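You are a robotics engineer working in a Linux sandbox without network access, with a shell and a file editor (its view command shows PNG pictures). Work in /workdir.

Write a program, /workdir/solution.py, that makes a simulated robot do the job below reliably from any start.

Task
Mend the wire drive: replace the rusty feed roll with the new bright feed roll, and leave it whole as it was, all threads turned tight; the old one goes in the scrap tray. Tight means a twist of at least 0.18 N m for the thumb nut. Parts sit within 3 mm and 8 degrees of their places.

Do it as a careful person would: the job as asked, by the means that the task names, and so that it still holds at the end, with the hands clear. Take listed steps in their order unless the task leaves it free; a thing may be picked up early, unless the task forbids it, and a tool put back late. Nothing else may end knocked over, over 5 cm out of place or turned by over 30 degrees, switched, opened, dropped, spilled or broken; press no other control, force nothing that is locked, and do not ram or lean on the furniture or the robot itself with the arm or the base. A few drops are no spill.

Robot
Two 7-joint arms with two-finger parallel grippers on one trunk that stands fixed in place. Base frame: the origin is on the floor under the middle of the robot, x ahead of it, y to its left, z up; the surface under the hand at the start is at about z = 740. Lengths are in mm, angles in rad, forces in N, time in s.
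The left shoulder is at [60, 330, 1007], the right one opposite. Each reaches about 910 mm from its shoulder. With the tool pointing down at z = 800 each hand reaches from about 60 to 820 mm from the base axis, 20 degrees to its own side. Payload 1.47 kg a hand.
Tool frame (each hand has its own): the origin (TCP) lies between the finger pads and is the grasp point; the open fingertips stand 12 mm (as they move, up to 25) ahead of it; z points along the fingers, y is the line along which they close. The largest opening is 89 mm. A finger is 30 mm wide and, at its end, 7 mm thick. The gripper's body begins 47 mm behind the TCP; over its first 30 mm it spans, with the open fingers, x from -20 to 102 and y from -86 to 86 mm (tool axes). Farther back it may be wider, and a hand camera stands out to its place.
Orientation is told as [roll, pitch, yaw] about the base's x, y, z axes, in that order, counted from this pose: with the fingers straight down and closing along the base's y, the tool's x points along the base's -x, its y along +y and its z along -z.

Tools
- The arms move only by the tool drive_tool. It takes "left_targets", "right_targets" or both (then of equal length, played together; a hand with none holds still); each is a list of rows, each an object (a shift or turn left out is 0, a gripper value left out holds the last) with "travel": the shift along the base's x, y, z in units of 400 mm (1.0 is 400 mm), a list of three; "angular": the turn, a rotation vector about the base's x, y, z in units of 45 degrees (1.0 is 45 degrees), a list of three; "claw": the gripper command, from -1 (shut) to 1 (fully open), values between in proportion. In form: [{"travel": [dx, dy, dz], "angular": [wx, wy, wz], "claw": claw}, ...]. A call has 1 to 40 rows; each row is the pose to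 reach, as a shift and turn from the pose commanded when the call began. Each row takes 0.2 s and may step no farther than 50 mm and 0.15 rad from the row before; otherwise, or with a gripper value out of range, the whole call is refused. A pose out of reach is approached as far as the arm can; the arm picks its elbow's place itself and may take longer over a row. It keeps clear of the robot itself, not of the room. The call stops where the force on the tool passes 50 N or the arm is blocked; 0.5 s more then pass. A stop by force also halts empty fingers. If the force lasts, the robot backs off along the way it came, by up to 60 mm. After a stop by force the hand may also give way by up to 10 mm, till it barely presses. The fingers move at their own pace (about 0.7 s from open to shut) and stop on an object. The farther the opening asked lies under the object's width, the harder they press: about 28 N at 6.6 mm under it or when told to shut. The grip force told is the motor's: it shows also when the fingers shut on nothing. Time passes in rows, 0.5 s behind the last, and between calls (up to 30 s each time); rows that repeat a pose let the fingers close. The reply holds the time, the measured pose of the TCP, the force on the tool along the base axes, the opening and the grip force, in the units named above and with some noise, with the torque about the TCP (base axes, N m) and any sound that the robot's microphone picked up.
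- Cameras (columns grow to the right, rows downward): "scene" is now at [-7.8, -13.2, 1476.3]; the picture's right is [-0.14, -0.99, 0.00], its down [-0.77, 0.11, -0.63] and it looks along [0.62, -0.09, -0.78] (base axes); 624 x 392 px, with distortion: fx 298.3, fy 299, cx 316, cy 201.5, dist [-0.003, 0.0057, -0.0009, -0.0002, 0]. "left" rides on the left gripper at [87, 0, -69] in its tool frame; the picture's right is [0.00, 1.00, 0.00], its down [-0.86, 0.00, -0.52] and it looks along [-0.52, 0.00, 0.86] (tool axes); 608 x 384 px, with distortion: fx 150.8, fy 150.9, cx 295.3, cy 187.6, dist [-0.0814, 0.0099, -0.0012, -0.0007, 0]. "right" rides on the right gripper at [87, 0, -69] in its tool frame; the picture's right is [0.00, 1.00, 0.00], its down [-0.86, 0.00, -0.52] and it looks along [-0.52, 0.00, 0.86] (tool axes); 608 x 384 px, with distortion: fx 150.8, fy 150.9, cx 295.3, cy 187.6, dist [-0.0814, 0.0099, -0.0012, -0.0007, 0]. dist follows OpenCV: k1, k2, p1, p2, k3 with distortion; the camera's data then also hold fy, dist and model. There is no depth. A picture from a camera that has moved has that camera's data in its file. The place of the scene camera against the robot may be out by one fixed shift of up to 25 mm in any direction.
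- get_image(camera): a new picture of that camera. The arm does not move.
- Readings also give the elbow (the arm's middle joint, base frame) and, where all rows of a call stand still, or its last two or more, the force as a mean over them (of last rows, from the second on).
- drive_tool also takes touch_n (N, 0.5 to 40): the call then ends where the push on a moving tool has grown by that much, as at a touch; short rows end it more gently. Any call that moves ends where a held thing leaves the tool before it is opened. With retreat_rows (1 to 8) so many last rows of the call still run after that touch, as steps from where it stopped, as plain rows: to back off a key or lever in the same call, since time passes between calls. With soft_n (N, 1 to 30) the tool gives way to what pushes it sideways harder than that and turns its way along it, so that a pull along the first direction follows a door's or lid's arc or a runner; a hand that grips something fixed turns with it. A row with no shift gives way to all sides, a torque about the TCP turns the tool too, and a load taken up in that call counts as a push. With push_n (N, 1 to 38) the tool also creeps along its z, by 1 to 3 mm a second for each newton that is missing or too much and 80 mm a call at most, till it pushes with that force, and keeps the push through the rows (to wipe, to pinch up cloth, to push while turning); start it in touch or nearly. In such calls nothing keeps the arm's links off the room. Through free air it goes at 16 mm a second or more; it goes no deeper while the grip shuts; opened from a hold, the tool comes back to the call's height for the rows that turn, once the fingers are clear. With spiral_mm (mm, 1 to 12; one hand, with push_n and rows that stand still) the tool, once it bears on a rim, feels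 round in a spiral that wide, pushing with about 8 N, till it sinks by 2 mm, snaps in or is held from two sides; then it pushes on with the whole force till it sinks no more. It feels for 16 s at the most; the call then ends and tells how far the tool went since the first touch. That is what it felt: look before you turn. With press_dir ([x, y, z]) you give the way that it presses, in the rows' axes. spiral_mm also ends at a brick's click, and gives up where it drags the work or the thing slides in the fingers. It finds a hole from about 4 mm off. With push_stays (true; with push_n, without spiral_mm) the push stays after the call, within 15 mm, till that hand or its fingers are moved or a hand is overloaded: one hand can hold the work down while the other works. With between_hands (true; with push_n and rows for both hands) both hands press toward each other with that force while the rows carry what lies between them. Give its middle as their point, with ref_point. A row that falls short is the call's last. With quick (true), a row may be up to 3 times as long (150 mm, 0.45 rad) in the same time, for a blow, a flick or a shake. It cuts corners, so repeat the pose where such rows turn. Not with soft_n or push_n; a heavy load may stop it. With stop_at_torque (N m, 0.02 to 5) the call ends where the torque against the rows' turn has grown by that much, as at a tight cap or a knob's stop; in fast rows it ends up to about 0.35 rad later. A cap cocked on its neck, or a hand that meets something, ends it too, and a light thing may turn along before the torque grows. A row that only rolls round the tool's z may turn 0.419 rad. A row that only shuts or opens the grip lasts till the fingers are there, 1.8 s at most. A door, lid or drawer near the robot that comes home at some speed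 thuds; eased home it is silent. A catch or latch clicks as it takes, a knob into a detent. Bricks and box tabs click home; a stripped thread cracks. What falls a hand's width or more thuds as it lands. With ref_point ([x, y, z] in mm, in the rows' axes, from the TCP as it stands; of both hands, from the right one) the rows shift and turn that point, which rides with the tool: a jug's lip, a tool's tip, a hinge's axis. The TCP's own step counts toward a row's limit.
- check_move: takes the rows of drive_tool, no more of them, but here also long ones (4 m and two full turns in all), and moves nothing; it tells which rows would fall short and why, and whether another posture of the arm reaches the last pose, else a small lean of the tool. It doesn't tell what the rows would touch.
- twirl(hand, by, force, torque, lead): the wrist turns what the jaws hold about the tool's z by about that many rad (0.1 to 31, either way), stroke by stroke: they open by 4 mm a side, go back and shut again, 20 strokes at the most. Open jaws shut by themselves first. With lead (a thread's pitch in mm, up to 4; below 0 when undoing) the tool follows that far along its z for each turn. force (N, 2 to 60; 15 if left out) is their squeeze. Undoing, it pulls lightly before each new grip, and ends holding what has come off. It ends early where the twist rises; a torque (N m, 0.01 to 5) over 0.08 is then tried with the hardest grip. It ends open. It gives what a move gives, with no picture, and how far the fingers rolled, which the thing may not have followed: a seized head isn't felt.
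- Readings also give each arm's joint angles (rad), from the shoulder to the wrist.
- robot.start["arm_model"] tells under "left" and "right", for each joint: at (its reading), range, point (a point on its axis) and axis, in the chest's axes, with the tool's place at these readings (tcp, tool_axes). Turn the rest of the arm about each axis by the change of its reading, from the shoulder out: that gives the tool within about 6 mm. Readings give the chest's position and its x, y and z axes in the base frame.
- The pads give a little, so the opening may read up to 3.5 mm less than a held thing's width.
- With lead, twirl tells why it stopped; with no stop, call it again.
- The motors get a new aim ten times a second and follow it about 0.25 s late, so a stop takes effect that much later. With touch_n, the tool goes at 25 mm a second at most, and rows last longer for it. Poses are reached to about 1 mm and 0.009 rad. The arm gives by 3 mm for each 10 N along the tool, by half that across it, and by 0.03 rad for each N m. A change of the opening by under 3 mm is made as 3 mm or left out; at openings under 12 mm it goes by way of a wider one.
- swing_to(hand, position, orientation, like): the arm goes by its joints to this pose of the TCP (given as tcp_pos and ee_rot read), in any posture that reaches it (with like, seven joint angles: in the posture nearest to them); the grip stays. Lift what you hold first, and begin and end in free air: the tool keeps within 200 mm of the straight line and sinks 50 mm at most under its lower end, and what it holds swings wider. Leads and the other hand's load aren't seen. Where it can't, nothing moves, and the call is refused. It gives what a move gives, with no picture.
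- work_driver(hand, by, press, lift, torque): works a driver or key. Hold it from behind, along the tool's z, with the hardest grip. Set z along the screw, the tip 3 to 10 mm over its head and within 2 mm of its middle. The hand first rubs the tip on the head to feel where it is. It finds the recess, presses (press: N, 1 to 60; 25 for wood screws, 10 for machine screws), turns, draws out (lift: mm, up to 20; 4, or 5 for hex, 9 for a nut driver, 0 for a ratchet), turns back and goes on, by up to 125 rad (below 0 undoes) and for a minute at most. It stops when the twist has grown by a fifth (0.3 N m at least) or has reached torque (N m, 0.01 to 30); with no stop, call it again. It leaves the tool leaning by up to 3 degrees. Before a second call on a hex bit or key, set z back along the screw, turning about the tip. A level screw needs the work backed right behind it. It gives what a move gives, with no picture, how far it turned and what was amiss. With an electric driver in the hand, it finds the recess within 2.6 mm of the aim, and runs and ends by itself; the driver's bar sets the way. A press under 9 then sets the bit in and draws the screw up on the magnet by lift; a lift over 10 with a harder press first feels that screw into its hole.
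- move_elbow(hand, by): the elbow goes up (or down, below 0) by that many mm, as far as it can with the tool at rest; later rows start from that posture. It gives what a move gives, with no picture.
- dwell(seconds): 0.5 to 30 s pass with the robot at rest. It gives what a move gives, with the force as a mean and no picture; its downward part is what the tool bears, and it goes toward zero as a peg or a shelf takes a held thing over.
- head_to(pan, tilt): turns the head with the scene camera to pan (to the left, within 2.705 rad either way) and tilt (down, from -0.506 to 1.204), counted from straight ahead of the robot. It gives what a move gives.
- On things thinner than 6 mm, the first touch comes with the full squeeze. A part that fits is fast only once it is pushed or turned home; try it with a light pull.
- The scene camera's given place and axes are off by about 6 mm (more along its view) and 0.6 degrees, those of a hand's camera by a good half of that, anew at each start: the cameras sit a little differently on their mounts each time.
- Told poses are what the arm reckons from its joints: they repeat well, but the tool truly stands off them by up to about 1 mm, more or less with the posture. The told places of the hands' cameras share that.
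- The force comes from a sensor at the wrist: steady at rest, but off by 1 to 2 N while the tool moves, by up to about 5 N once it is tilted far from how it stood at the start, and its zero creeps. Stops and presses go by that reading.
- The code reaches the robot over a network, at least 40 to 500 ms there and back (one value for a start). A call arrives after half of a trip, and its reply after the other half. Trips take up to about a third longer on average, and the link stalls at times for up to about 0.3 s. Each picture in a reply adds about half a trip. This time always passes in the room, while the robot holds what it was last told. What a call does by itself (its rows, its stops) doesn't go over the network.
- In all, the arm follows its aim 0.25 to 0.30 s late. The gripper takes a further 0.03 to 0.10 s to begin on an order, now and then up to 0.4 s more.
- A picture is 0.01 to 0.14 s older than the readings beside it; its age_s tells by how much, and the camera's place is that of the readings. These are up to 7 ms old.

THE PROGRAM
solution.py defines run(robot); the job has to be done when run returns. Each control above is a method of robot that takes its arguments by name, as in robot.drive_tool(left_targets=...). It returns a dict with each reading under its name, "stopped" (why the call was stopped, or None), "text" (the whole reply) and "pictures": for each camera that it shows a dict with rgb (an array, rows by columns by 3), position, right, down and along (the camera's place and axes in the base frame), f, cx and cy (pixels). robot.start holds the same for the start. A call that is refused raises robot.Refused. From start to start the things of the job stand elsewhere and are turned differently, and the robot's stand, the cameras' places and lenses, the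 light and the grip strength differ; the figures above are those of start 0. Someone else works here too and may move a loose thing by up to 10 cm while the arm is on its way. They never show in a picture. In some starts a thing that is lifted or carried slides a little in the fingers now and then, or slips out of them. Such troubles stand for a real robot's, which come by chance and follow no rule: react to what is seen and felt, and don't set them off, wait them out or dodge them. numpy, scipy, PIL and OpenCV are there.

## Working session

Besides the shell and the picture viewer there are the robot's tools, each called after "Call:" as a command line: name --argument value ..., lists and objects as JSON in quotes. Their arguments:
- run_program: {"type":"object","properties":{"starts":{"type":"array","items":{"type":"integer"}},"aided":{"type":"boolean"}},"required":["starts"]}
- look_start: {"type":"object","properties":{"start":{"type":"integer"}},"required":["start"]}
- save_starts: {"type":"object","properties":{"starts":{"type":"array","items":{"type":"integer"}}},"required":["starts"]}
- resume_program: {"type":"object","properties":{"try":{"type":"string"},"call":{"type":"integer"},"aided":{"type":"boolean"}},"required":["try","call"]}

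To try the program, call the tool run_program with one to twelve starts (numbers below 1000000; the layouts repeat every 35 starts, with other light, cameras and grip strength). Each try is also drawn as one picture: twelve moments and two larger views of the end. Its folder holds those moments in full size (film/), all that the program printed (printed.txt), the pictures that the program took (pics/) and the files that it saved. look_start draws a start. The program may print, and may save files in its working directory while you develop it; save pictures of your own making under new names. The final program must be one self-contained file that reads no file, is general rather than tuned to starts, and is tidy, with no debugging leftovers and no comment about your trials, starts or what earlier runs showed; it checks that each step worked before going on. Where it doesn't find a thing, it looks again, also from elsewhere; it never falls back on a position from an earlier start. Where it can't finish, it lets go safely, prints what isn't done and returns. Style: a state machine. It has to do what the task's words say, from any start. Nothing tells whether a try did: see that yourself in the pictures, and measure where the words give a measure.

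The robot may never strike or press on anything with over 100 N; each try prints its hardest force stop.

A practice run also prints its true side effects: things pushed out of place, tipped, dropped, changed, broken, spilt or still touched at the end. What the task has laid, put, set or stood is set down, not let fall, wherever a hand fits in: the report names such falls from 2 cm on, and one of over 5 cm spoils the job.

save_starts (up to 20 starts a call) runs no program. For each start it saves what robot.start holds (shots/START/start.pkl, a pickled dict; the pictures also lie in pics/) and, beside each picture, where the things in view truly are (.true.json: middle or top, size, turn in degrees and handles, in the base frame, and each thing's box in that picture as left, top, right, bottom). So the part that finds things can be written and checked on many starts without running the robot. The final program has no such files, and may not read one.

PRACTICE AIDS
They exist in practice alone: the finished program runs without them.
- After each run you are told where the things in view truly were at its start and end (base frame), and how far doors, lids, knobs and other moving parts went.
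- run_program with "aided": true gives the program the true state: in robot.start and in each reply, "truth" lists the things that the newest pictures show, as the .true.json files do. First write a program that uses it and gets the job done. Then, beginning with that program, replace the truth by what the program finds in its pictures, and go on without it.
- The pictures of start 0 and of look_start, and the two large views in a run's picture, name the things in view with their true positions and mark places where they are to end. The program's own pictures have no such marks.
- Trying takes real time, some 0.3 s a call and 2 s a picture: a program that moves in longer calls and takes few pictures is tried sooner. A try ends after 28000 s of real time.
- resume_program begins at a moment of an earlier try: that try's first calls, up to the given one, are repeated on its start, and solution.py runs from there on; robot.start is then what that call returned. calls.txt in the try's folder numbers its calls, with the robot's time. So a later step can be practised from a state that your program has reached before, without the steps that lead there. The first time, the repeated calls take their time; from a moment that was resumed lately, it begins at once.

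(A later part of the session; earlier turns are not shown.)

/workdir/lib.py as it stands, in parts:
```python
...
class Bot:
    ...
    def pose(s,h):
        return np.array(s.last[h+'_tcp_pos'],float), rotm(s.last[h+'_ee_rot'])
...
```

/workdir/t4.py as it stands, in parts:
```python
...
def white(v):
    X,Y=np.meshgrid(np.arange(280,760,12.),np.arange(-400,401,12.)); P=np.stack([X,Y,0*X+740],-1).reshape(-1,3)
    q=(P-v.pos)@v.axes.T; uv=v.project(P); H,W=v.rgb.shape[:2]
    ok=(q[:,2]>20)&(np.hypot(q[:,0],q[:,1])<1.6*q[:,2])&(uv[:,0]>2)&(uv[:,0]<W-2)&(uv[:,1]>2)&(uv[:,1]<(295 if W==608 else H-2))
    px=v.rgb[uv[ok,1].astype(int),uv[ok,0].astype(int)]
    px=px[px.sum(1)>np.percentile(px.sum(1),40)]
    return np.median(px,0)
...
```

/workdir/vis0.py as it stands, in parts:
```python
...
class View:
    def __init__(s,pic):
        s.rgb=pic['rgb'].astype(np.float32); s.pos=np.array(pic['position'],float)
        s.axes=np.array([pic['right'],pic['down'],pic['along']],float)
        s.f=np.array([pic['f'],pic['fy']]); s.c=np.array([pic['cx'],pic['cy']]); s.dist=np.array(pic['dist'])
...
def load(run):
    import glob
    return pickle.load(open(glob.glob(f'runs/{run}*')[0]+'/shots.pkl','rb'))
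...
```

View /workdir/v/a.png

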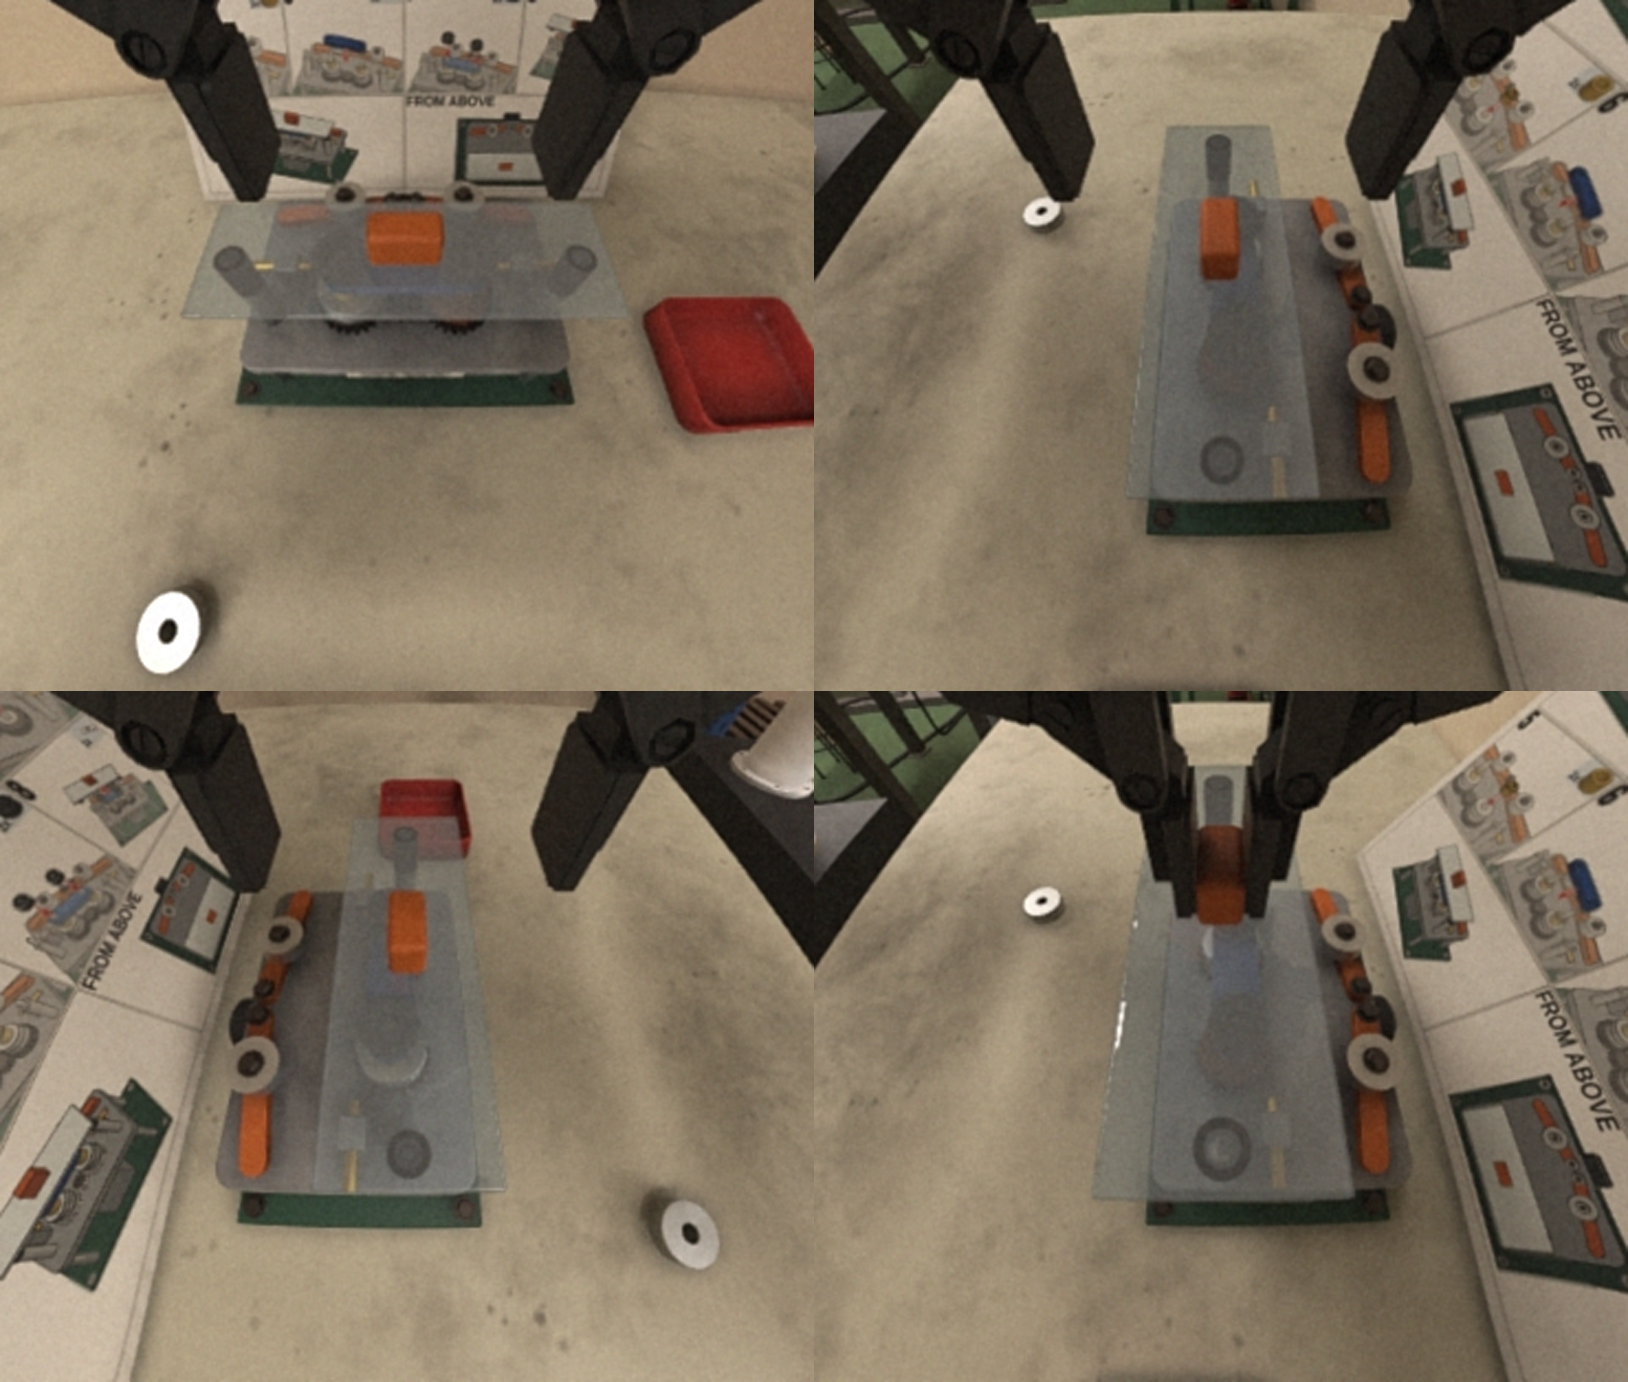

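```bash
mkdir -p /workdir/src && cd /workdir && cat > src/a_vision.py <<'E'
"""Mend the wire drive: swap its rusty feed roll for the new one.

The guard, both thumb nuts, the bridge and one spacer come off and are laid on the table. The
rusty roll goes into the scrap tray, the new one onto its axle, and the rest goes back in reverse.
Lengths are in mm, angles in rad, forces in N. A pose in the plane is [x, y, yaw].
"""
from dataclasses import dataclass, field, replace
from enum import Enum, auto

import cv2
import numpy as np
from scipy.optimize import least_squares
from scipy.spatial.transform import Rotation

TABLE = 740.0
QUARTER = np.pi / 2


# ------------------------------------------------------------------------------------- geometry

def turned(points, angle):
    """Points of the plane, turned about the origin."""
    c, s = np.cos(angle), np.sin(angle)
    return np.asarray(points, float) @ np.array([[c, s], [-s, c]])


def wrapped(angle, period=2 * np.pi):
    return (angle + period / 2) % period - period / 2


def gap(a, b):
    """Level distance between two points or poses."""
    return float(np.hypot(a[0] - b[0], a[1] - b[1]))


def grid(centre, half, step):
    """Points of the plane in a rectangle, as rows (x) by columns (y) by 2."""
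    axes = [c + step * np.arange(-(h // step), h // step + 1) for c, h in zip(centre, half)]
    return np.stack(np.meshgrid(*axes, indexing='ij'), -1).astype(float)


def lifted(points, z):
    return np.concatenate([points, np.broadcast_to(z, points.shape[:-1])[..., None]], -1)


@dataclass(frozen=True)
class Box:
    """An upright box with rounded corners."""
    size_x: float
    size_y: float
    foot: float
    top: float
    radius: float = 0.0
    x: float = 0.0
    y: float = 0.0
    yaw: float = 0.0

    def at(self, pose, z=0.0):
        x, y = turned([self.x, self.y], pose[2]) + pose[:2]
        return replace(self, x=x, y=y, yaw=self.yaw + pose[2], foot=self.foot + z, top=self.top + z)

    def distance(self, points):
        """Level distance of points from the box's side, below 0 inside."""
        core = np.array([self.size_x, self.size_y]) / 2 - self.radius
        d = abs(turned(points[..., :2] - [self.x, self.y], -self.yaw)) - core
        return np.linalg.norm(np.maximum(d, 0), axis=-1) + np.minimum(d.max(-1), 0) - self.radius

    def hides(self, eye, points):
        """Whether the box stands between the eye and each point."""
        start = np.append(turned(eye[:2] - [self.x, self.y], -self.yaw), eye[2])
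        way = lifted(turned(points[..., :2] - eye[:2], -self.yaw), points[..., 2] - eye[2]) + 1e-9
        low = (np.array([-self.size_x / 2, -self.size_y / 2, self.foot]) - start) / way
        high = (np.array([self.size_x / 2, self.size_y / 2, self.top]) - start) / way
        enter, leave = np.minimum(low, high).max(-1), np.maximum(low, high).min(-1)
        return (enter < leave) & (enter < 1) & (leave > 0)

    def outline(self, step=1.5):
        """Points round the box's side, and the outward normal at each."""
        core = np.array([self.size_x, self.size_y]) / 2 - self.radius
        count = max(1, int(self.radius * QUARTER / step))
        angles = (np.arange(4 * count) + 0.5) * QUARTER / count
        normals = [np.c_[np.cos(angles), np.sin(angles)]]
        points = [np.sign(normals[0]) * core]
        for normal in np.array([[1, 0], [0, 1], [-1, 0], [0, -1]]):
            along = normal[::-1] * core
            count = int(2 * abs(along).max() / step)
            shares = (np.arange(count) + 0.5) * 2 / max(count, 1) - 1
            points.append(normal * core + shares[:, None] * along)
            normals.append(np.tile(normal, (count, 1)))
        normals = np.vstack(normals)
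        points = np.vstack(points) + self.radius * normals
        return turned(points, self.yaw) + [self.x, self.y], turned(normals, self.yaw)


def disc(diameter, foot, top):
    return Box(diameter, diameter, foot, top, diameter / 2)


# --------------------------------------------------------------------------------------- seeing

# Mean and spread of each colour's redness, blueness and log brightness, with the table as white.
COLOURS = {
    'green': ((-0.115, -0.01, -1.05), (0.05, 0.06, 0.6)),
    'orange': ((0.24, -0.11, -0.45), (0.07, 0.06, 0.6)),
    'red': ((0.38, 0.0, -0.8), (0.09, 0.06, 0.7)),
    'rust': ((0.15, -0.055, -0.75), (0.05, 0.04, 0.6)),
    'blue': ((-0.09, 0.22, -0.6), (0.07, 0.10, 0.7)),
    'brass': ((0.05, -0.14, -0.3), (0.05, 0.07, 0.7)),
    'black': ((0.0, 0.02, -1.45), (0.06, 0.06, 0.5)),
}
# Mixes of red, green and blue that are higher on a thing than round it, for finding its edge.
TINTS = {
    'green': (-1, 0, 0), 'orange': (1, -1, 0), 'rust': (1, -1, 0), 'blue': (-1, 0, 1),
    'brass': (0.5, 0.5, -1), 'black': (-0.33, -0.33, -0.33), 'steel': (-0.5, -0.5, 1),
}


def finger_reach(width):
    """How far the fingertips stand ahead of the TCP at an opening."""
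    return np.interp(width, [20, 37, 55, 70, 89], [25.2, 24.5, 22.2, 18.8, 12.1])


class View:
    """A picture with its camera; for a hand's camera also the hand that hides part of it."""

    def __init__(self, picture, hand=None):
        self.eye = np.array(picture['position'], float)
        self.axes = np.array([picture['right'], picture['down'], picture['along']], float)
        self.focal = np.array([picture['f'], picture.get('fy', picture['f'])])
        self.middle = np.array([picture['cx'], picture['cy']])
        self.dist = picture.get('dist', np.zeros(5))
        self.mount = hand.mount if hand else np.zeros(6)
        self.tool = (hand.position, hand.rotation, hand.width) if hand else None
        self.rgb = picture['rgb'].astype(np.float32)
        table = lifted(grid((520, 0), (240, 400), 12), TABLE)
        samples = self.sample(self.rgb, table)[self.sees(table)]
        if len(samples) < 20:
            samples = self.rgb.reshape(-1, 3)
        light = samples.sum(1)
        self.rgb /= np.median(samples[light >= np.percentile(light, 40)], 0).clip(1)

    def project(self, points):
        """Pixels of points; mount is the camera's shift and turn from its told place."""
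        q = (points - self.eye) @ self.axes.T - self.mount[:3]
        q = q @ Rotation.from_rotvec(self.mount[3:]).as_matrix()
        x, y = (np.clip(q[..., i] / np.maximum(q[..., 2], 1), -3, 3) for i in (0, 1))
        k1, k2, p1, p2, k3 = self.dist
        r = x * x + y * y
        gain = 1 + r * (k1 + r * (k2 + r * k3))
        bent = [x * gain + 2 * p1 * x * y + p2 * (r + 2 * x * x),
                y * gain + 2 * p2 * x * y + p1 * (r + 2 * y * y)]
        return np.stack(bent, -1) * self.focal + self.middle

    def sample(self, image, points):
        pixels = self.project(points).astype(np.float32)
        return cv2.remap(image, pixels[..., 0], pixels[..., 1], cv2.INTER_LINEAR)

    def sees(self, points, screens=()):
        """Whether each point is in the picture, hidden neither by the hand nor by a screen."""
        q, pixels = (points - self.eye) @ self.axes.T, self.project(points)
        seen = (q[..., 2] > 20) & (np.hypot(q[..., 0], q[..., 1]) < 2 * q[..., 2])
        seen &= ((pixels > 8) & (pixels < np.array(self.rgb.shape[1::-1]) - 8)).all(-1)
        for screen in screens:
            seen &= ~screen.hides(self.eye, points)
        if self.tool:
            position, rotation, width = self.tool
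            eye, local = (self.eye - position) @ rotation, (points - position) @ rotation
            local[..., 1] = abs(local[..., 1])
            tip = finger_reach(width)
            for part in (Box(34, 18, -60, tip + 3, y=width / 2 + 7),
                         Box(36, 60, -60, tip - 35, y=width / 2 + 30), Box(44, 100, -90, -44)):
                seen &= ~part.hides(eye, local)
        return seen

    def channel(self, name, points):
        """How much the picture at a grid of points has of a colour, of 'steel' or of 'shade'."""
        rgb = self.sample(self.rgb, points)
        total = rgb.sum(-1) + 0.1
        red, blue = (rgb[..., 0] - rgb[..., 1]) / total, (rgb[..., 2] - rgb[..., 1]) / total
        light = np.log(total / 3.1)
        if name == 'shade':
            return -light
        if name == 'steel':
            return np.minimum(blue - abs(red + 0.012), 0.05) * 25
        mean, spread = np.float32(COLOURS[name])
        return np.exp(-0.5 * (((np.stack([red, blue, light], -1) - mean) / spread) ** 2).sum(-1))

    def edges(self, tint, points, outward, reach):
        """Where the tint falls most steeply near each outline point: pixel, normal, found."""
        pixels = self.project(points)
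        along = self.project(points + lifted(turned(outward, QUARTER), 0)) - pixels
        normals = turned(along, QUARTER) / np.linalg.norm(along, axis=1, keepdims=True).clip(1e-6)
        outside = self.project(points + lifted(outward, 0)) - pixels
        normals *= np.sign((outside * normals).sum(1, keepdims=True))
        steps = np.arange(-reach - 1.5, reach + 1.51, 0.25)
        line = (pixels[:, None] + steps[:, None] * normals[:, None]).astype(np.float32)
        image = cv2.GaussianBlur(self.rgb @ np.float32(TINTS[tint]), (0, 0), 0.6)
        profile = cv2.remap(image, line[..., 0], line[..., 1], cv2.INTER_CUBIC)
        fall = profile[:, :-6] - profile[:, 6:]
        best = fall[:, 1:-1].argmax(1) + 1
        before, peak, after = (fall[np.arange(len(best)), best + i] for i in (-1, 0, 1))
        shift = np.clip(0.5 * (before - after) / np.minimum(before - 2 * peak + after, -1e-9), -1, 1)
        found = (peak >= before) & (peak >= after) & (peak > 0.04)
        return pixels + (steps[best + 3] + 0.25 * shift)[:, None] * normals, normals, found


@dataclass(frozen=True)
class Blob:
    """A patch that has more of a channel than a band round it, which begins a margin away."""
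    channel: str
    patch: Box
    margin: float
    band: float
    contrast: float = 0.7


def detect(view, blobs, centre, half, z, yaws=(0.0,), screens=(), step=2.0):
    """Poses in a rectangle where all blobs show, standing at height z: (score, pose), best first."""
    extent = max(np.hypot(abs(b.patch.x) + b.patch.size_x / 2, abs(b.patch.y) + b.patch.size_y / 2)
                 + b.margin + b.band for b in blobs)
    places = grid(centre, np.add(half, extent), step)
    window = grid((0, 0), (extent, extent), step)
    layers = []
    for blob in blobs:
        points = lifted(places, z + blob.patch.top)
        seen = view.sees(points, screens).astype(np.float32)
        layers.append((view.channel(blob.channel, points) * seen, seen))
    scores = np.ones((len(yaws), *places.shape[:2]))
    for score, yaw in zip(scores, yaws):
        for blob, (values, seen) in zip(blobs, layers):
            away = blob.patch.at([0, 0, yaw]).distance(window)
            means = []
            for mask, needed in ((away <= 0, 0.7), (abs(away - blob.margin - blob.band / 2) <= blob.band / 2, 0.3)):
                kernel = np.float32(mask / mask.sum())
                share = cv2.filter2D(seen, -1, kernel)
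                means.append(cv2.filter2D(values, -1, kernel) / share.clip(needed))
                score *= share >= needed
            score *= np.clip((means[0] - means[1]) / blob.contrast, 0, 2) ** (1 / len(blobs))
    best = scores.max(0) * (abs(places - centre[:2]) <= half).all(-1)
    peaks = (best > 0.35) & (best >= cv2.dilate(best, np.ones((15, 15))))
    found = [(best[i, j], np.append(places[i, j], yaws[scores[:, i, j].argmax()]))
             for i, j in zip(*np.nonzero(peaks))]
    return sorted(found, key=lambda entry: -entry[0])


def fit(views, model, guess, spread, reaches=(4, 2, 1.5), screens=()):
    """Fit outlines to the views' edges. model(values) lists (tint, box) for each view.

    Returns the values, and the share of the outlines in view that has an edge on it.
    """
    values = guess = np.array(guess, float)

    def silhouette(view, box, near=None):
        points, outward = box.outline()
        if near is None:
            near = ((view.eye[:2] - points) * outward).sum(1) > 0
        return lifted(points, np.where(near, box.foot, box.top)), outward, near

    def misfits(trial):
        outlines = model(trial)
        return np.concatenate([
            ((views[i].project(silhouette(views[i], outlines[i][j][1], near)[0]) - pixels) * normals).sum(1)[used]
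            for i, j, near, pixels, normals, used in matches])

    for reach in reaches:
        matches, in_view = [], 0
        for i, (view, outlines) in enumerate(zip(views, model(values))):
            for j, (tint, box) in enumerate(outlines):
                points, outward, near = silhouette(view, box)
                pixels, normals, found = view.edges(tint, points, outward, reach)
                seen = view.sees(points, [screen for screen in screens if screen.foot > box.top])
                matches.append((i, j, near, pixels, normals, found & seen))
                in_view += seen.sum()
        values = least_squares(lambda trial: np.append(misfits(trial), (trial - guess) / spread), values,
                               loss='cauchy', f_scale=max(0.3, reach / 6), x_scale=spread).x
    return values, (abs(misfits(values)) < 1).sum() / max(in_view, 1)
E
cat > src/b_things.py <<'E'


# --------------------------------------------------------------------------------------- things

@dataclass(frozen=True)
class Kind:
    """A sort of part. Heights count from its own foot."""
    body: Box           # the room that it takes
    blobs: tuple        # what it is found by
    outlines: tuple     # (tint, box): what it is measured by
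    width: float        # between the fingers
    opening: float      # of the fingers before the grasp
    hang: float         # height of the TCP while it is held
    seat: float         # height of its foot above the table when it is in place
    entry: float        # how much higher it first meets its axle or pins

    @property
    def round(self):
        return self.body.size_x == self.body.size_y


HANDLE = Box(14, 31, 30.5, 49.5, 2)
GUARD = Kind(Box(64, 192, 0, 50), (Blob('orange', Box(14, 30, 0, 42), 10, 10),),
             (('orange', HANDLE),), 16, 36, 58.5, 100, 15)
NUT = Kind(disc(27, 0, 15), (Blob('black', disc(26, 0, 10), 6, 8),),
           (('black', disc(26, 4, 15)),), 26.7, 39, 29, 105, 11)
BRIDGE = Kind(Box(24, 90, 0, 9, 12), (Blob('blue', Box(22, 88, 0, 6, 11), 5, 8),),
              (('blue', Box(24, 90, 0, 9, 12)),), 24, 40, 26.5, 96, 20)
SPACER = Kind(disc(20, 0, 12), (Blob('brass', disc(20, 0, 8), 6, 8, 0.5),),
              (('brass', disc(20, 0, 12)),), 20, 36, 27, 84, 32)
RUSTY_ROLL = Kind(disc(37, 0, 14), (Blob('rust', disc(36, 0, 9), 7, 8),),
                  (('rust', disc(37, 0, 14)),), 37, 52, 27, 70, 46)
BRIGHT_ROLL = replace(
    RUSTY_ROLL, outlines=(('black', disc(11, 14, 14)),),
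    blobs=(Blob('shade', disc(8, 0, 14), 4, 8, 0.8), Blob('steel', disc(34, 0, 14), 10, 10)))

TRAY = Box(100, 120, 0, 30, 10)
TRAY_BLOBS = (Blob('red', Box(90, 110, 0, 22, 10), 15, 15),)
TRAY_FLOOR = 4

# The drive, from the table's top midway between its axles; x points to its back.
AXLES = (33.0, -33.0)
GUARD_X = -8.0
PLATE = Box(154, 249.5, 0, 4.7, 2, x=23)
DECK = Box(146, 212, 46, 61, x=25)
DRIVE_BLOBS = (Blob('green', Box(18, 236, 0, 4, x=-42), 6, 14, 0.4),
               Blob('orange', Box(14, 30, 0, 142, x=GUARD_X), 10, 10))
DRIVE_BODY = (replace(PLATE, top=12), Box(160, 210, 0, 90, x=35), Box(40, 186, 0, 121))
LEAFLET = tuple(Box(300, 620, 0, top, x=front + 150) for front, top in ((100, 30), (122, 70), (150, 130), (195, 270)))


class Place(Enum):
    DRIVE = auto()
    TABLE = auto()
    TRAY = auto()
    HAND = auto()


@dataclass(eq=False)
class Part:
    name: str
    kind: Kind
    home: tuple                     # x, y on the drive
    place: Place = Place.DRIVE
    pose: np.ndarray = field(default_factory=lambda: np.zeros(3))


def measure(view, kind, pose, z):
    """The exact pose of a part that stands at height z, and how well its outline fits."""
    def model(values):
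        return [[(tint, box.at(values, z)) for tint, box in kind.outlines]]
    return fit([view], model, pose, np.array([5, 5, 1e-3 if kind.round else 0.2]))


def calibrate(views, drive):
    """The mount of the views' camera and the drive's pose, from its base plate and guard handle."""
    def model(values):
        for view in views:
            view.mount = values[3:]
        handle = replace(HANDLE, x=GUARD_X).at(values, TABLE + GUARD.seat)
        return [[('green', PLATE.at(values, TABLE)), ('orange', handle)]] * len(views)
    spread = np.array([10, 10, 0.1, 5, 5, 5, 0.01, 0.01, 0.01])
    values, quality = fit(views, model, np.append(drive, np.zeros(6)), spread, (9, 6, 3, 2, 1.5),
                          [DECK.at(drive, TABLE)])
    return values[:3], values[3:], quality
E
cat > tv.py <<'E'
import numpy as np, glob, pickle, time, types, sys
src=open('src/a_vision.py').read()+open('src/b_things.py').read()
core=types.ModuleType('core'); sys.modules['core']=core; exec(compile(src,'core','exec'),core.__dict__)
from core import *
np.set_printoptions(precision=2,suppress=True,linewidth=200)
def mkview(s,mount=None):
    if s['cam']=='scene': return View(s['pic'])
    h=s['cam']; r=s['read']
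    H=types.SimpleNamespace(mount=np.zeros(6) if mount is None else mount,position=np.array(r[h+'_tcp_pos']),rotation=Rotation.from_euler('xyz',r[h+'_ee_rot']).as_matrix()@np.diag([-1.,1,-1]),width=r[h+'_width'])
    return View(s['pic'],H)
def tr(truth,name,low=False):
    return [np.array(o['centre']) for o in truth if o['name']==name and (not low or o['centre'][2]<790)]
def fmt(f,t,n=3): return ' '.join('%.2f%s'%(s,np.round(p-np.append(t[:2],0),2)) for s,p in f[:n])
E
cat > t5.py <<'E'
from tv import *
for f in sorted(glob.glob('runs/014*/shots.pkl')):
    S=pickle.load(open(f,'rb')); D={s['name']:s for s in S}
    allt=sum((s['truth'] for s in S),[])
    m=tr(allt,'axle bridge')[0]; r=tr(allt,'bright feed roll',1)[0]; t=tr(allt,'scrap tray')[0]
    print('==',f)
    v=mkview(D['scene']); t0=time.time()
    yaws=np.arange(-.4,.41,.1)
    fd=detect(v,DRIVE_BLOBS,(600,0),(300,450),TABLE,yaws,step=4); print('scene drive',fmt(fd,m),'%.2fs'%(time.time()-t0))
    print('scene tray',fmt(detect(v,TRAY_BLOBS,(550,0),(330,600),TABLE,step=4),t))
    print('scene roll',fmt(detect(v,BRIGHT_ROLL.blobs,(550,0),(280,450),TABLE),r))
    v=mkview(D['first']); fd=detect(v,DRIVE_BLOBS,m,(80,80),TABLE,np.arange(-.4,.41,.05)); print('first drive',fmt(fd,m))
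    V=[mkview(D[n]) for n in('first','v0','v1','v2','v3')]; t0=time.time()
    d,mount,q=calibrate(V,fd[0][1]); print('calib',d-[m[0],m[1],0],'yaw %.4f'%d[2],mount[:3],mount[3:]*57.3,'q %.2f'%q,'%.2fs'%(time.time()-t0))
    scr=[b.at(d,TABLE) for b in DRIVE_BODY+LEAFLET]
    for n in('first','v0','v1','v2','v3','roll_high','roll_low'):
        if n not in D: continue
        v=mkview(D[n],mount if D[n]['cam']==D['first']['cam'] else None); t0=time.time()
        fr=detect(v,BRIGHT_ROLL.blobs,(550,0),(280,450),TABLE,screens=scr[:3])
        x=''
        if n.startswith('roll') and fr: p,q=measure(v,BRIGHT_ROLL,fr[0][1],TABLE); x=' fit %s q %.2f %s'%(p[:2]-r[:2],q,D[n]['cam']==D['first']['cam'])
        print('  roll',n,fmt(fr,r),x,'| tray',fmt(detect(v,TRAY_BLOBS,(550,0),(330,600),TABLE,screens=scr[:3],step=4),t))
E
python3 t5.py
```

```text
== runs/014_start1/shots.pkl
scene drive 1.49[12. 12. -0.] 0.19s
scene tray 1.26[12.  4.  0.]
scene roll 0.87[ 115. -386.    0.] 0.81[ 269. -190.    0.] 0.74[ 181. -202.    0.]
first drive 1.61[ 6. -2. -0.]
calib [-1.8 -0.2 -0. ] yaw -0.0020 [ 1.75 -2.59  4.9 ] [0.58 0.11 0.5 ] q 0.92 0.70s
  roll first 1.82[-1.  0.  0.] 0.43[ 175. -306.    0.]  | tray 1.27[0. 4. 0.]
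  roll v0 1.91[-1.  0.  0.] 0.39[ 249. -306.    0.] 0.36[ 233. -440.    0.]  | tray 1.26[4. 4. 0.]
  roll v1 0.88[ 341. -262.    0.] 0.47[177. 104.   0.]  | tray 
  roll v2 0.73[ 339. -220.    0.] 0.71[ 341. -272.    0.] 0.56[ 209. -440.    0.]  | tray 1.08[4. 0. 0.]
  roll v3 1.63[1. 0. 0.] 0.60[ 167. -374.    0.] 0.38[ 125. -500.    0.]  | tray 0.74[  0. -12.   0.]
  roll roll_high 1.82[-1. -2.  0.]  fit [-0.34 -0.88] q 1.00 True | tray 
  roll roll_low 1.74[-1. -2.  0.]  fit [-0.31 -0.87] q 1.00 True | tray 
== runs/014_start10/shots.pkl
scene drive 1.41[-4. -4. -0.] 0.17s
scene tray 1.24[-4. -4.  0.]
scene roll 1.09[ 143. -282.    0.] 0.86[  19. -206.    0.] 0.84[ -29. -146.    0.]
first drive 1.60[ 2.  0. -0.]
calib [ 0.17 -1.78  0.  ] yaw 0.0037 [-0.74  0.82 -2.08] [0.25 0.11 0.27] q 0.96 0.53s
  roll first 0.54[-3. -2.  0.] 0.41[ -11. -402.    0.] 0.39[ -83. -486.    0.]  | tray 1.22[0. 0. 0.]
  roll v0 0.74[-1. -2.  0.] 0.38[  37. -516.    0.]  | tray 1.25[4. 0. 0.]
  roll v1 0.48[ -17. -466.    0.] 0.37[  31. -560.    0.]  | tray 0.82[  4. -16.   0.]
  roll v2 1.84[-1. -2.  0.] 0.71[ 147. -326.    0.] 0.70[ 151. -378.    0.]  | tray 1.10[4. 0. 0.]
  roll v3 0.85[ 153. -372.    0.] 0.39[-15.  14.   0.]  | tray 
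  roll roll_high 1.55[-1.  2.  0.] 0.49[ 111. -116.    0.]  fit [-1.6   1.94] q 1.00 False | tray 
  roll roll_low 1.66[-1.  2.  0.] 0.43[ 111. -116.    0.]  fit [-1.44  2.3 ] q 1.00 False | tray 
== runs/014_start14/shots.pkl
scene drive 1.35[24. -6. -0.] 0.17s
scene tray 1.27[ 28. -10.   0.]
scene roll 0.73[ -78. -325.    0.] 0.71[-150. -491.    0.] 0.69[ -82. -237.    0.]
first drive 1.62[ 4.  2. -0.]
calib [0.64 2.37 0.01] yaw 0.0077 [-0.33 -3.34 -5.34] [-0.35  0.35  0.  ] q 0.97 0.73s
  roll first   | tray 1.26[8. 2. 0.]
  roll v0 0.48[-2.  3.  0.] 0.36[ -90. -409.    0.]  | tray 1.27[8. 2. 0.]
  roll v1 0.54[-100. -475.    0.] 0.43[  42. -113.    0.] 0.40[ 42. -93.   0.]  | tray 0.80[  4. -18.   0.]
  roll v2 1.30[-2.  3.  0.] 0.61[ -58. -499.    0.] 0.58[  56. -269.    0.]  | tray 1.12[8. 6. 0.]
  roll v3 0.53[0. 3. 0.] 0.47[-96.   7.   0.]  | tray 
== runs/014_start19/shots.pkl
scene drive 1.47[10.  0. -0.] 0.17s
scene tray 1.27[10. -4.  0.]
scene roll 1.23[ 253. -198.    0.] 1.08[ 253. -286.    0.] 1.04[  23. -504.    0.]
first drive 1.51[ 4. -4. -0.]
calib [ 1.13 -1.14 -0.01] yaw -0.0076 [ 2.23 -1.38 -4.62] [-0.1  -0.04  0.65] q 0.96 0.44s
  roll first 0.94[3. 0. 0.] 0.39[  15. -506.    0.]  | tray 1.30[2. 0. 0.]
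  roll v0 1.32[3. 0. 0.]  | tray 1.28[2. 0. 0.]
  roll v1 0.84[3. 0. 0.] 0.60[ 247. -368.    0.] 0.58[ 213. -366.    0.]  | tray 
  roll v2 1.30[3. 0. 0.] 0.73[ 217. -402.    0.] 0.59[ 119. -504.    0.]  | tray 1.14[2. 0. 0.]
  roll v3 0.69[ 303. -142.    0.] 0.51[  81. -484.    0.] 0.47[ 273. -158.    0.]  | tray 0.87[ -2. -16.   0.]
  roll roll_high 1.58[ 1. -2.  0.]  fit [ 1.63 -0.95] q 1.00 True | tray 
  roll roll_low 1.54[ 1. -2.  0.]  fit [ 1.61 -0.95] q 1.00 True | tray 
== runs/014_start24/shots.pkl
scene drive 1.46[16.  2. -0.] 0.17s
scene tray 1.23[16. -6.  0.]
scene roll 1.29[11.  5.  0.] 0.85[  17. -311.    0.] 0.82[ 169. -119.    0.]
first drive 1.62[-4.  0. -0.]
calib [-1.23 -0.6   0.  ] yaw 0.0006 [-1.06  1.2  -4.51] [-0.7   0.16  0.24] q 0.95 0.57s
  roll first 1.38[-1. -1.  0.] 0.38[  77. -225.    0.]  | tray 1.27[4. 2. 0.]
  roll v0 1.45[-1. -1.  0.] 0.38[  79. -223.    0.] 0.35[ 125. -329.    0.]  | tray 1.26[4. 2. 0.]
  roll v1 1.70[-1. -1.  0.] 0.87[ 237. -217.    0.] 0.73[ 235. -169.    0.]  | tray 
  roll v2 0.69[ 235. -169.    0.] 0.64[ 237. -225.    0.] 0.50[ 109. -317.    0.]  | tray 1.08[ 0. -2.  0.]
  roll v3 1.08[-1. -1.  0.] 0.50[  75. -289.    0.] 0.40[  25. -421.    0.]  | tray 0.89[  0. -22.   0.]
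  roll roll_high 1.79[-1. -1.  0.] 0.55[  3. -21.   0.]  fit [-1.17 -0.1 ] q 1.00 True | tray 
  roll roll_low 1.86[-1. -1.  0.] 0.64[107. 165.   0.] 0.57[  3. -21.   0.]  fit [-1.56 -0.21] q 1.00 True | tray 
== runs/014_start25/shots.pkl
scene drive 1.44[ 0.  6. -0.] 0.17s
scene tray 1.21[-4.  2.  0.]
scene roll 1.01[355. -20.   0.] 0.93[351.  46.   0.] 0.89[259. -84.   0.]
first drive 1.62[-2.  2. -0.]
calib [-0.75  0.22  0.  ] yaw 0.0008 [-2.22  2.09 -2.08] [-0.15 -0.02  0.03] q 0.95 0.50s
  roll first 1.69[-1.  0.  0.] 0.43[ 187. -202.    0.]  | tray 1.26[4. 2. 0.]
  roll v0 1.14[5. 0. 0.] 0.80[ 327. -236.    0.] 0.36[ 207. -390.    0.]  | tray 1.28[4. 2. 0.]
  roll v1 1.83[-1.  0.  0.] 0.75[ 327. -204.    0.]  | tray 
  roll v2 1.47[1. 0. 0.] 0.62[ 327. -210.    0.] 0.62[355. -24.   0.]  | tray 1.14[4. 2. 0.]
  roll v3 1.15[1. 0. 0.] 0.44[ 147. -284.    0.] 0.40[ 135. -396.    0.]  | tray 0.87[  0. -10.   0.]
  roll roll_high 1.79[-1.  0.  0.]  fit [0.07 0.01] q 1.00 True | tray 
  roll roll_low 1.69[-1.  0.  0.] 0.46[ 133. -146.    0.]  fit [-0.21 -0.33] q 1.00 True | tray 
== runs/014_start3/shots.pkl
scene drive 1.43[ 8.  2. -0.] 0.19s
scene tray 1.25[12. -6.  0.]
scene roll 1.11[  70. -178.    0.] 0.97[222. -18.   0.] 0.87[132. 150.   0.]
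first drive 1.64[ 0.  2. -0.]
calib [-0.51 -1.47  0.03] yaw 0.0267 [-5.26  1.88  1.32] [-0.03  0.51 -1.28] q 0.96 0.82s
  roll first 1.01[ 2. -4.  0.] 0.40[ 140. -110.    0.]  | tray 1.25[ 8. -2.  0.]
  roll v0 1.20[ 2. -4.  0.] 0.52[198. 236.   0.]  | tray 1.27[12.  2.  0.]
  roll v1 0.91[ 2. -4.  0.] 0.51[ 140. -176.    0.] 0.35[270. 250.   0.]  | tray 0.82[  8. -14.   0.]
  roll v2 0.83[  64. -108.    0.] 0.78[296.  48.   0.] 0.73[294. 102.   0.]  | tray 1.08[12. -2.  0.]
  roll v3 1.83[ 2. -6.  0.]  | tray 
  roll roll_high 1.72[ 0. -4.  0.] 0.36[-244. -148.    0.] 0.35[ 134. -118.    0.]  fit [-0.35 -4.63] q 1.00 False | tray 0.63[ 4. 26.  0.]
  roll roll_low 1.71[-2. -4.  0.] 0.36[ 82. -60.   0.]  fit [-0.84 -4.32] q 1.00 False | tray 
== runs/014_start33/shots.pkl
scene drive 1.32[-2. -6. -0.] 0.17s
scene tray 1.24[ -2. -14.   0.]
scene roll 1.17[323.  59.   0.] 1.01[153. 191.   0.] 1.00[321. 149.   0.]
first drive 1.63[ 2. -2. -0.]
calib [ 2.22 -0.81  0.  ] yaw 0.0005 [-0.01  0.02 -3.14] [-0.1   0.14 -0.16] q 0.95 0.44s
  roll first 0.90[ 1. -1.  0.] 0.39[171. -63.   0.] 0.36[367. -35.   0.]  | tray 1.23[ 6. -2.  0.]
  roll v0 1.06[3. 1. 0.] 0.59[299. -95.   0.]  | tray 1.23[6. 2. 0.]
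  roll v1 0.56[383. 141.   0.] 0.53[ 167. -127.    0.] 0.53[-1.  3.  0.]  | tray 0.84[  2. -22.   0.]
  roll v2 0.82[1. 1. 0.] 0.80[ 307. -113.    0.] 0.58[303. -43.   0.]  | tray 1.10[ 6. -2.  0.]
  roll v3 1.55[ 3. -1.  0.] 0.87[305. -29.   0.] 0.84[299. -75.   0.]  | tray 
  roll roll_high 1.81[-1. -5.  0.] 0.93[307. -33.   0.] 0.83[301. -69.   0.]  fit [ 1.11 -4.42] q 1.00 False | tray 1.13[  6. -14.   0.]
  roll roll_low 1.80[-1. -3.  0.] 0.88[309. -47.   0.] 0.68[  89. -153.    0.]  fit [ 0.6  -3.97] q 1.00 False | tray 0.95[ 2. 10.  0.]
```

```bash
cd /workdir && for f in runs/014*/printed.txt; do echo $f; grep -B1 -A1 '^grip0' $f | cut -c1-170; done
```

```text
runs/014_start1/printed.txt
go [660.  100.  898.5] t 27.3 p [660.0, 100.1, 898.2] [0.0, 0.0, 1.574] F [-0.2, 0.0, 0.0] T [-0.01, -0.02, 0.01] w 35.5 g 0.1 
grip0 t 28.7 p [660.1, 99.9, 898.5] [0.0, 0.0, 1.574] F [0.3, 0.1, 0.0] T [-0.04, -0.05, 0.01] w 16.0 g 28.1 
go [660. 100. 930.] t 31.1 p [659.3, 99.2, 930.6] [0.0, 0.0, 1.573] F [-0.2, 0.0, -0.4] T [0.0, -0.03, 0.01] w 16.0 g 27.9 heard: pop
runs/014_start10/printed.txt
go [ 660.  -100.   898.5] t 21.0 p [660.0, -99.8, 898.3] [0.005, -0.004, -1.569] F [0.0, 0.2, 0.2] T [-0.02, -0.03, 0.0] w 36.4 g 0.0 
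grip0 t 22.3 p [659.8, -99.3, 898.6] [0.009, -0.002, -1.569] F [2.5, 0.8, -0.2] T [0.0, -0.08, 0.0] w 16.1 g 28.2 
go [ 660. -100.  930.] t 24.4 p [659.7, -99.2, 930.8] [0.007, -0.002, -1.569] F [-0.3, -0.1, -0.8] T [0.02, -0.04, 0.0] w 16.1 g 27.9 heard: pop
runs/014_start14/printed.txt
go [660.  -50.  898.5] t 20.2 p [660.0, -49.8, 898.0] [-0.003, 0.002, -1.569] F [0.0, 0.1, 0.2] T [0.0, 0.01, 0.01] w 35.6 g 0.0 
grip0 t 21.5 p [659.9, -49.8, 898.0] [-0.003, 0.002, -1.569] F [-0.7, 0.0, 0.2] T [0.01, 0.03, -0.01] w 16.0 g 28.5 
go [660. -50. 930.] t 23.5 p [660.2, -50.1, 930.2] [-0.002, 0.002, -1.569] F [-0.2, 0.2, -0.8] T [-0.01, -0.03, 0.01] w 16.0 g 27.9 heard: pop
runs/014_start19/printed.txt
go [610.    0.  898.5] t 19.9 p [609.5, -0.6, 898.8] [0.005, 0.0, 1.567] F [0.1, 0.2, 0.1] T [-0.02, 0.01, 0.0] w 35.5 g 0.1 
grip0 t 21.1 p [609.9, -0.6, 898.9] [0.005, 0.0, 1.567] F [-0.3, -0.1, -0.1] T [0.04, -0.07, 0.02] w 16.1 g 27.3 
go [610.   0. 930.] t 23.2 p [609.7, -0.9, 930.9] [0.005, 0.0, 1.567] F [0.1, -0.2, -0.9] T [0.02, 0.02, 0.01] w 16.1 g 28.0 heard: pop
runs/014_start24/printed.txt
go [660.   50.  898.5] t 22.9 p [660.0, 49.9, 899.1] [0.004, 0.0, 1.574] F [-0.1, -0.3, 0.1] T [0.02, -0.03, 0.0] w 35.5 g 0.1 
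grip0 t 24.2 p [659.8, 49.8, 898.7] [0.005, 0.0, 1.574] F [-0.3, -0.3, 0.5] T [0.02, 0.04, -0.01] w 15.9 g 27.2 
go [660.  50. 930.] t 26.3 p [660.1, 50.3, 930.8] [0.004, 0.0, 1.574] F [0.0, -0.4, -1.0] T [0.06, -0.01, 0.0] w 15.9 g 28.3 heard: pop
runs/014_start25/printed.txt
go [660.  150.  898.5] t 19.9 p [660.3, 150.3, 898.6] [0.0, 0.004, 1.572] F [-0.6, -0.1, -0.3] T [0.02, -0.08, -0.01] w 35.6 g 0.1 
grip0 t 21.1 p [659.9, 150.2, 898.8] [0.002, 0.004, 1.572] F [-2.5, 0.0, -0.1] T [0.05, -0.07, -0.01] w 16.1 g 27.6 
go [660. 150. 930.] t 23.1 p [660.4, 150.3, 930.6] [0.0, 0.004, 1.572] F [-0.6, -0.1, -0.9] T [0.02, -0.09, 0.0] w 16.1 g 27.9 heard: pop
runs/014_start3/printed.txt
go [660.  -50.  898.5] t 21.2 p [660.4, -49.2, 898.0] [-0.005, -0.005, -1.567] F [-0.4, 0.4, 0.0] T [-0.08, -0.06, 0.0] w 35.6 g 0.0 
grip0 t 22.5 p [659.9, -49.2, 898.3] [-0.005, -0.005, -1.567] F [-2.4, -0.1, 0.4] T [-0.07, 0.0, 0.0] w 16.0 g 28.6 
go [660. -50. 930.] t 24.6 p [660.6, -49.9, 930.3] [-0.003, -0.005, -1.567] F [-0.3, 0.3, -0.9] T [-0.05, -0.04, 0.0] w 16.0 g 28.1 heard: pop
runs/014_start33/printed.txt
go [610.  -50.  898.5] t 19.6 p [610.3, -49.9, 898.4] [-0.002, 0.0, -1.573] F [0.0, -0.1, -0.3] T [0.01, 0.0, 0.01] w 36.0 g 0.0 
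grip0 t 20.8 p [610.4, -49.9, 898.3] [-0.002, 0.0, -1.573] F [0.4, 0.2, 0.0] T [-0.03, -0.01, 0.02] w 16.0 g 28.1 
go [610. -50. 930.] t 22.8 p [610.0, -49.0, 930.1] [-0.002, 0.0, -1.573] F [-0.1, 0.1, -0.9] T [-0.02, -0.01, -0.01] w 16.0 g 27.8 heard: pop
```

```bash
cd /workdir && cat > t6.py <<'E'
from tv import *
for f in sorted(glob.glob('runs/014*/shots.pkl')):
    S=pickle.load(open(f,'rb')); D={s['name']:s for s in S}
    allt=sum((s['truth'] for s in S),[])
    m=tr(allt,'axle bridge')[0]; m[2]=0
    names=('first','v0','v1','v2','v3')
    V=[mkview(D[n]) for n in names]
    d,mount,q=calibrate(V,m); print('==',f,'calib',d-m,'yaw %.4f'%d[2],mount[:3],mount[3:]*57.3,'q %.2f'%q)
    for n,v in zip(names,V):
        ph,_=fit([v],lambda x:[[('orange',replace(HANDLE,x=-8).at(x,840))]],m,np.array([5,5,1e-4]))
        pp,_=fit([v],lambda x:[[('green',PLATE.at(x,740))]],m,np.array([5,5,.1]),screens=[DECK.at(m,740)])
        s=D[n]; h=s['cam']; R=Rotation.from_euler('xyz',s['read'][h+'_ee_rot']).as_matrix()@np.diag([-1.,1,-1])
        off=(v.eye-s['read'][h+'_tcp_pos'])@R
        print('  ',n,'handle',(ph-m)[:2],'plate',(pp-m)[:2],'%.4f'%pp[2],'age',s['pic']['age_s'],'cam in tool',off,s['read'][h+'_ee_rot'])
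E
python3 t6.py
```

```text
== runs/014_start1/shots.pkl calib [-1.23 -0.23 -0.  ] yaw -0.0034 [ 1.52 -3.94  3.73] [0.15 0.14 0.59] q 0.96
   first handle [-1.06 -0.14] plate [-1.16 -0.24] -0.0003 age 0.027 cam in tool [ 87.91   0.28 -69.04] [0.0, 0.003, 0.002]
   v0 handle [-1.15 -0.21] plate [-1.27 -0.15] -0.0061 age 0.05 cam in tool [ 87.81  -0.26 -68.74] [0.0, 0.003, 0.005]
   v1 handle [-0.18 -0.02] plate [-1.91 -0.37] -0.0003 age 0.045 cam in tool [ 86.8    1.23 -69.5 ] [0.004, 0.0, 1.576]
   v2 handle [-0.57  0.37] plate [0. 0.] 0.0000 age 0.03 cam in tool [ 85.7    0.14 -69.4 ] [0.003, 0.0, -3.133]
   v3 handle [-1.99 -0.11] plate [-1.5  -0.25] -0.0027 age 0.029 cam in tool [ 86.4   -0.76 -69.6 ] [0.003, 0.0, -1.567]
== runs/014_start10/shots.pkl calib [ 0.16 -1.78  0.  ] yaw 0.0038 [-0.7   0.83 -2.05] [0.26 0.1  0.27] q 0.95
   first handle [ 0.73 -1.19] plate [ 0.28 -1.72] 0.0054 age 0.035 cam in tool [ 85.29  -1.84 -68.6 ] [0.0, 0.0, -0.004]
   v0 handle [ 0.7  -1.57] plate [-0.08 -1.96] 0.0040 age 0.035 cam in tool [ 86.6  -0.7 -67.7] [0.002, 0.0, -0.005]
   v1 handle [ 1.14 -1.7 ] plate [ 0.18 -1.82] 0.0020 age 0.028 cam in tool [ 84.93   0.72 -68.74] [-0.002, -0.004, -1.576]
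   v2 handle [ 0.22 -1.53] plate [0. 0.] 0.0000 age 0.042 cam in tool [ 87.37   1.06 -68.74] [0.002, -0.005, 3.135]
   v3 handle [ 0.45 -1.67] plate [-0.09 -1.81] 0.0057 age 0.018 cam in tool [ 88.69  -1.23 -68.17] [0.0, -0.003, 1.566]
== runs/014_start14/shots.pkl calib [0.62 2.38 0.01] yaw 0.0078 [-0.46 -3.28 -5.3 ] [-0.34  0.37  0.01] q 0.97
   first handle [0.78 2.43] plate [0.9  2.35] 0.0064 age 0.019 cam in tool [ 85.44   2.02 -68.28] [-0.002, 0.005, 0.003]
   v0 handle [0.93 2.49] plate [0.46 2.39] 0.0085 age 0.019 cam in tool [ 85.79   2.04 -67.4 ] [0.0, 0.0, 0.004]
   v1 handle [1.47 1.66] plate [0.02 2.35] 0.0049 age 0.043 cam in tool [ 88.93   1.27 -68.16] [-0.002, -0.004, -1.573]
   v2 handle [0.88 2.68] plate [0. 0.] 0.0000 age 0.045 cam in tool [ 87.93  -1.58 -68.15] [0.0, -0.004, -3.138]
   v3 handle [1.34 3.12] plate [0.03 2.3 ] 0.0112 age 0.046 cam in tool [ 84.96  -1.22 -68.07] [0.0, -0.002, 1.567]
== runs/014_start19/shots.pkl calib [ 1.13 -1.13 -0.01] yaw -0.0067 [ 2.14 -1.33 -4.57] [-0.08 -0.01  0.6 ] q 0.96
   first handle [ 0.81 -0.94] plate [ 1.31 -1.48] -0.0073 age 0.03 cam in tool [ 85.9   -0.35 -69.6 ] [0.004, 0.0, -0.005]
   v0 handle [ 1.08 -0.76] plate [ 1.23 -0.83] -0.0062 age 0.051 cam in tool [ 85.74  -0.19 -69.23] [0.002, 0.002, -0.005]
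   v1 handle [ 1.17 -1.47] plate [ 1.14 -1.2 ] -0.0083 age 0.022 cam in tool [ 87.07  -0.81 -68.98] [0.003, -0.002, 1.574]
   v2 handle [ 0.87 -1.02] plate [0. 0.] 0.0000 age 0.026 cam in tool [ 87.36   0.61 -69.37] [0.003, -0.002, -3.137]
   v3 handle [0.19 0.21] plate [ 0.89 -1.08] -0.0057 age 0.04 cam in tool [ 86.26   0.79 -69.37] [0.003, -0.002, -1.571]
== runs/014_start24/shots.pkl calib [-1.79 -0.6   0.  ] yaw 0.0033 [-1.04  2.78 -3.42] [-0.26  0.18  0.1 ] q 0.91
   first handle [-0.27 -0.28] plate [-1.8  -0.79] 0.0032 age 0.034 cam in tool [ 87.04  -1.27 -68.73] [0.001, 0.002, 0.003]
   v0 handle [-0.61 -0.44] plate [-2.1 -0.4] 0.0038 age 0.048 cam in tool [ 87.4   -0.69 -69.2 ] [0.001, 0.0, 0.005]
   v1 handle [-0.58  0.55] plate [-2.   -0.55] 0.0030 age 0.038 cam in tool [ 87.32   0.58 -69.25] [0.002, -0.004, 1.569]
   v2 handle [-1.48 -0.37] plate [0. 0.] 0.0000 age 0.039 cam in tool [ 86.42   0.81 -69.35] [0.0, -0.004, -3.138]
   v3 handle [-0.88 -2.1 ] plate [-1.86 -0.72] 0.0042 age 0.03 cam in tool [ 85.87  -0.64 -69.07] [0.002, -0.002, -1.567]
== runs/014_start25/shots.pkl calib [-0.73  0.22  0.  ] yaw 0.0007 [-2.2   2.06 -2.13] [-0.16 -0.02  0.03] q 0.95
   first handle [-0.05  0.09] plate [-0.68  0.06] 0.0015 age 0.041 cam in tool [ 86.76  -0.87 -69.28] [0.003, -0.002, -0.002]
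   v0 handle [-0.55 -0.32] plate [-0.94  0.16] 0.0021 age 0.039 cam in tool [ 86.98  -1.56 -68.86] [0.002, 0.004, 0.0]
   v1 handle [0.25 0.7 ] plate [-0.84  0.34] -0.0015 age 0.02 cam in tool [ 87.36  -0.1  -69.28] [0.007, -0.002, 1.571]
   v2 handle [-0.48 -0.17] plate [0. 0.] 0.0000 age 0.019 cam in tool [ 87.     0.95 -69.5 ] [0.002, 0.0, -3.138]
   v3 handle [ 0.16 -0.79] plate [-0.63  0.24] -0.0001 age 0.017 cam in tool [ 86.14   0.02 -69.83] [0.002, 0.002, -1.571]
== runs/014_start3/shots.pkl calib [-0.51 -1.49  0.03] yaw 0.0252 [-4.96  1.85  1.3 ] [-0.03  0.41 -1.22] q 0.95
   first handle [ 0.12 -1.43] plate [-0.41 -1.55] 0.0252 age 0.095 cam in tool [ 86.2   -2.5  -67.79] [-0.003, 0.0, 0.0]
   v0 handle [-0.35 -1.25] plate [-0.59 -1.59] 0.0231 age 0.105 cam in tool [ 86.56  -2.08 -68.01] [-0.002, 0.001, -0.004]
   v1 handle [ 0.09 -1.5 ] plate [-0.35 -1.55] 0.0276 age 0.097 cam in tool [ 84.2    0.15 -68.25] [-0.002, -0.003, -1.571]
   v2 handle [-0.43 -1.43] plate [0. 0.] 0.0000 age 0.109 cam in tool [ 87.1    2.42 -68.86] [0.002, -0.003, 3.138]
   v3 handle [-0.58 -1.49] plate [-1.12 -1.85] 0.0315 age 0.1 cam in tool [ 89.06  -0.62 -68.58] [-0.002, -0.002, 1.571]
== runs/014_start33/shots.pkl calib [ 2.22 -0.81  0.  ] yaw 0.0021 [-0.08 -0.03 -3.17] [-0.11  0.15 -0.26] q 0.95
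   first handle [ 2.35 -0.41] plate [ 2.26 -1.  ] -0.0008 age 0.025 cam in tool [ 85.27  -1.24 -68.45] [-0.005, 0.004, 0.0]
   v0 handle [ 2.04 -0.68] plate [ 2.41 -1.08] 0.0023 age 0.037 cam in tool [ 84.54  -1.21 -68.53] [-0.004, 0.002, 0.002]
   v1 handle [ 1.08 -0.05] plate [ 1.7  -0.77] 0.0042 age 0.046 cam in tool [ 85.74   1.35 -68.33] [-0.004, 0.002, -1.574]
   v2 handle [ 2.21 -0.41] plate [0. 0.] 0.0000 age 0.042 cam in tool [ 87.8    1.46 -68.61] [-0.004, 0.0, 3.142]
   v3 handle [ 1.95 -0.89] plate [ 1.18 -1.11] 0.0074 age 0.027 cam in tool [ 87.7   -1.35 -68.39] [-0.005, 0.0, 1.565]
```

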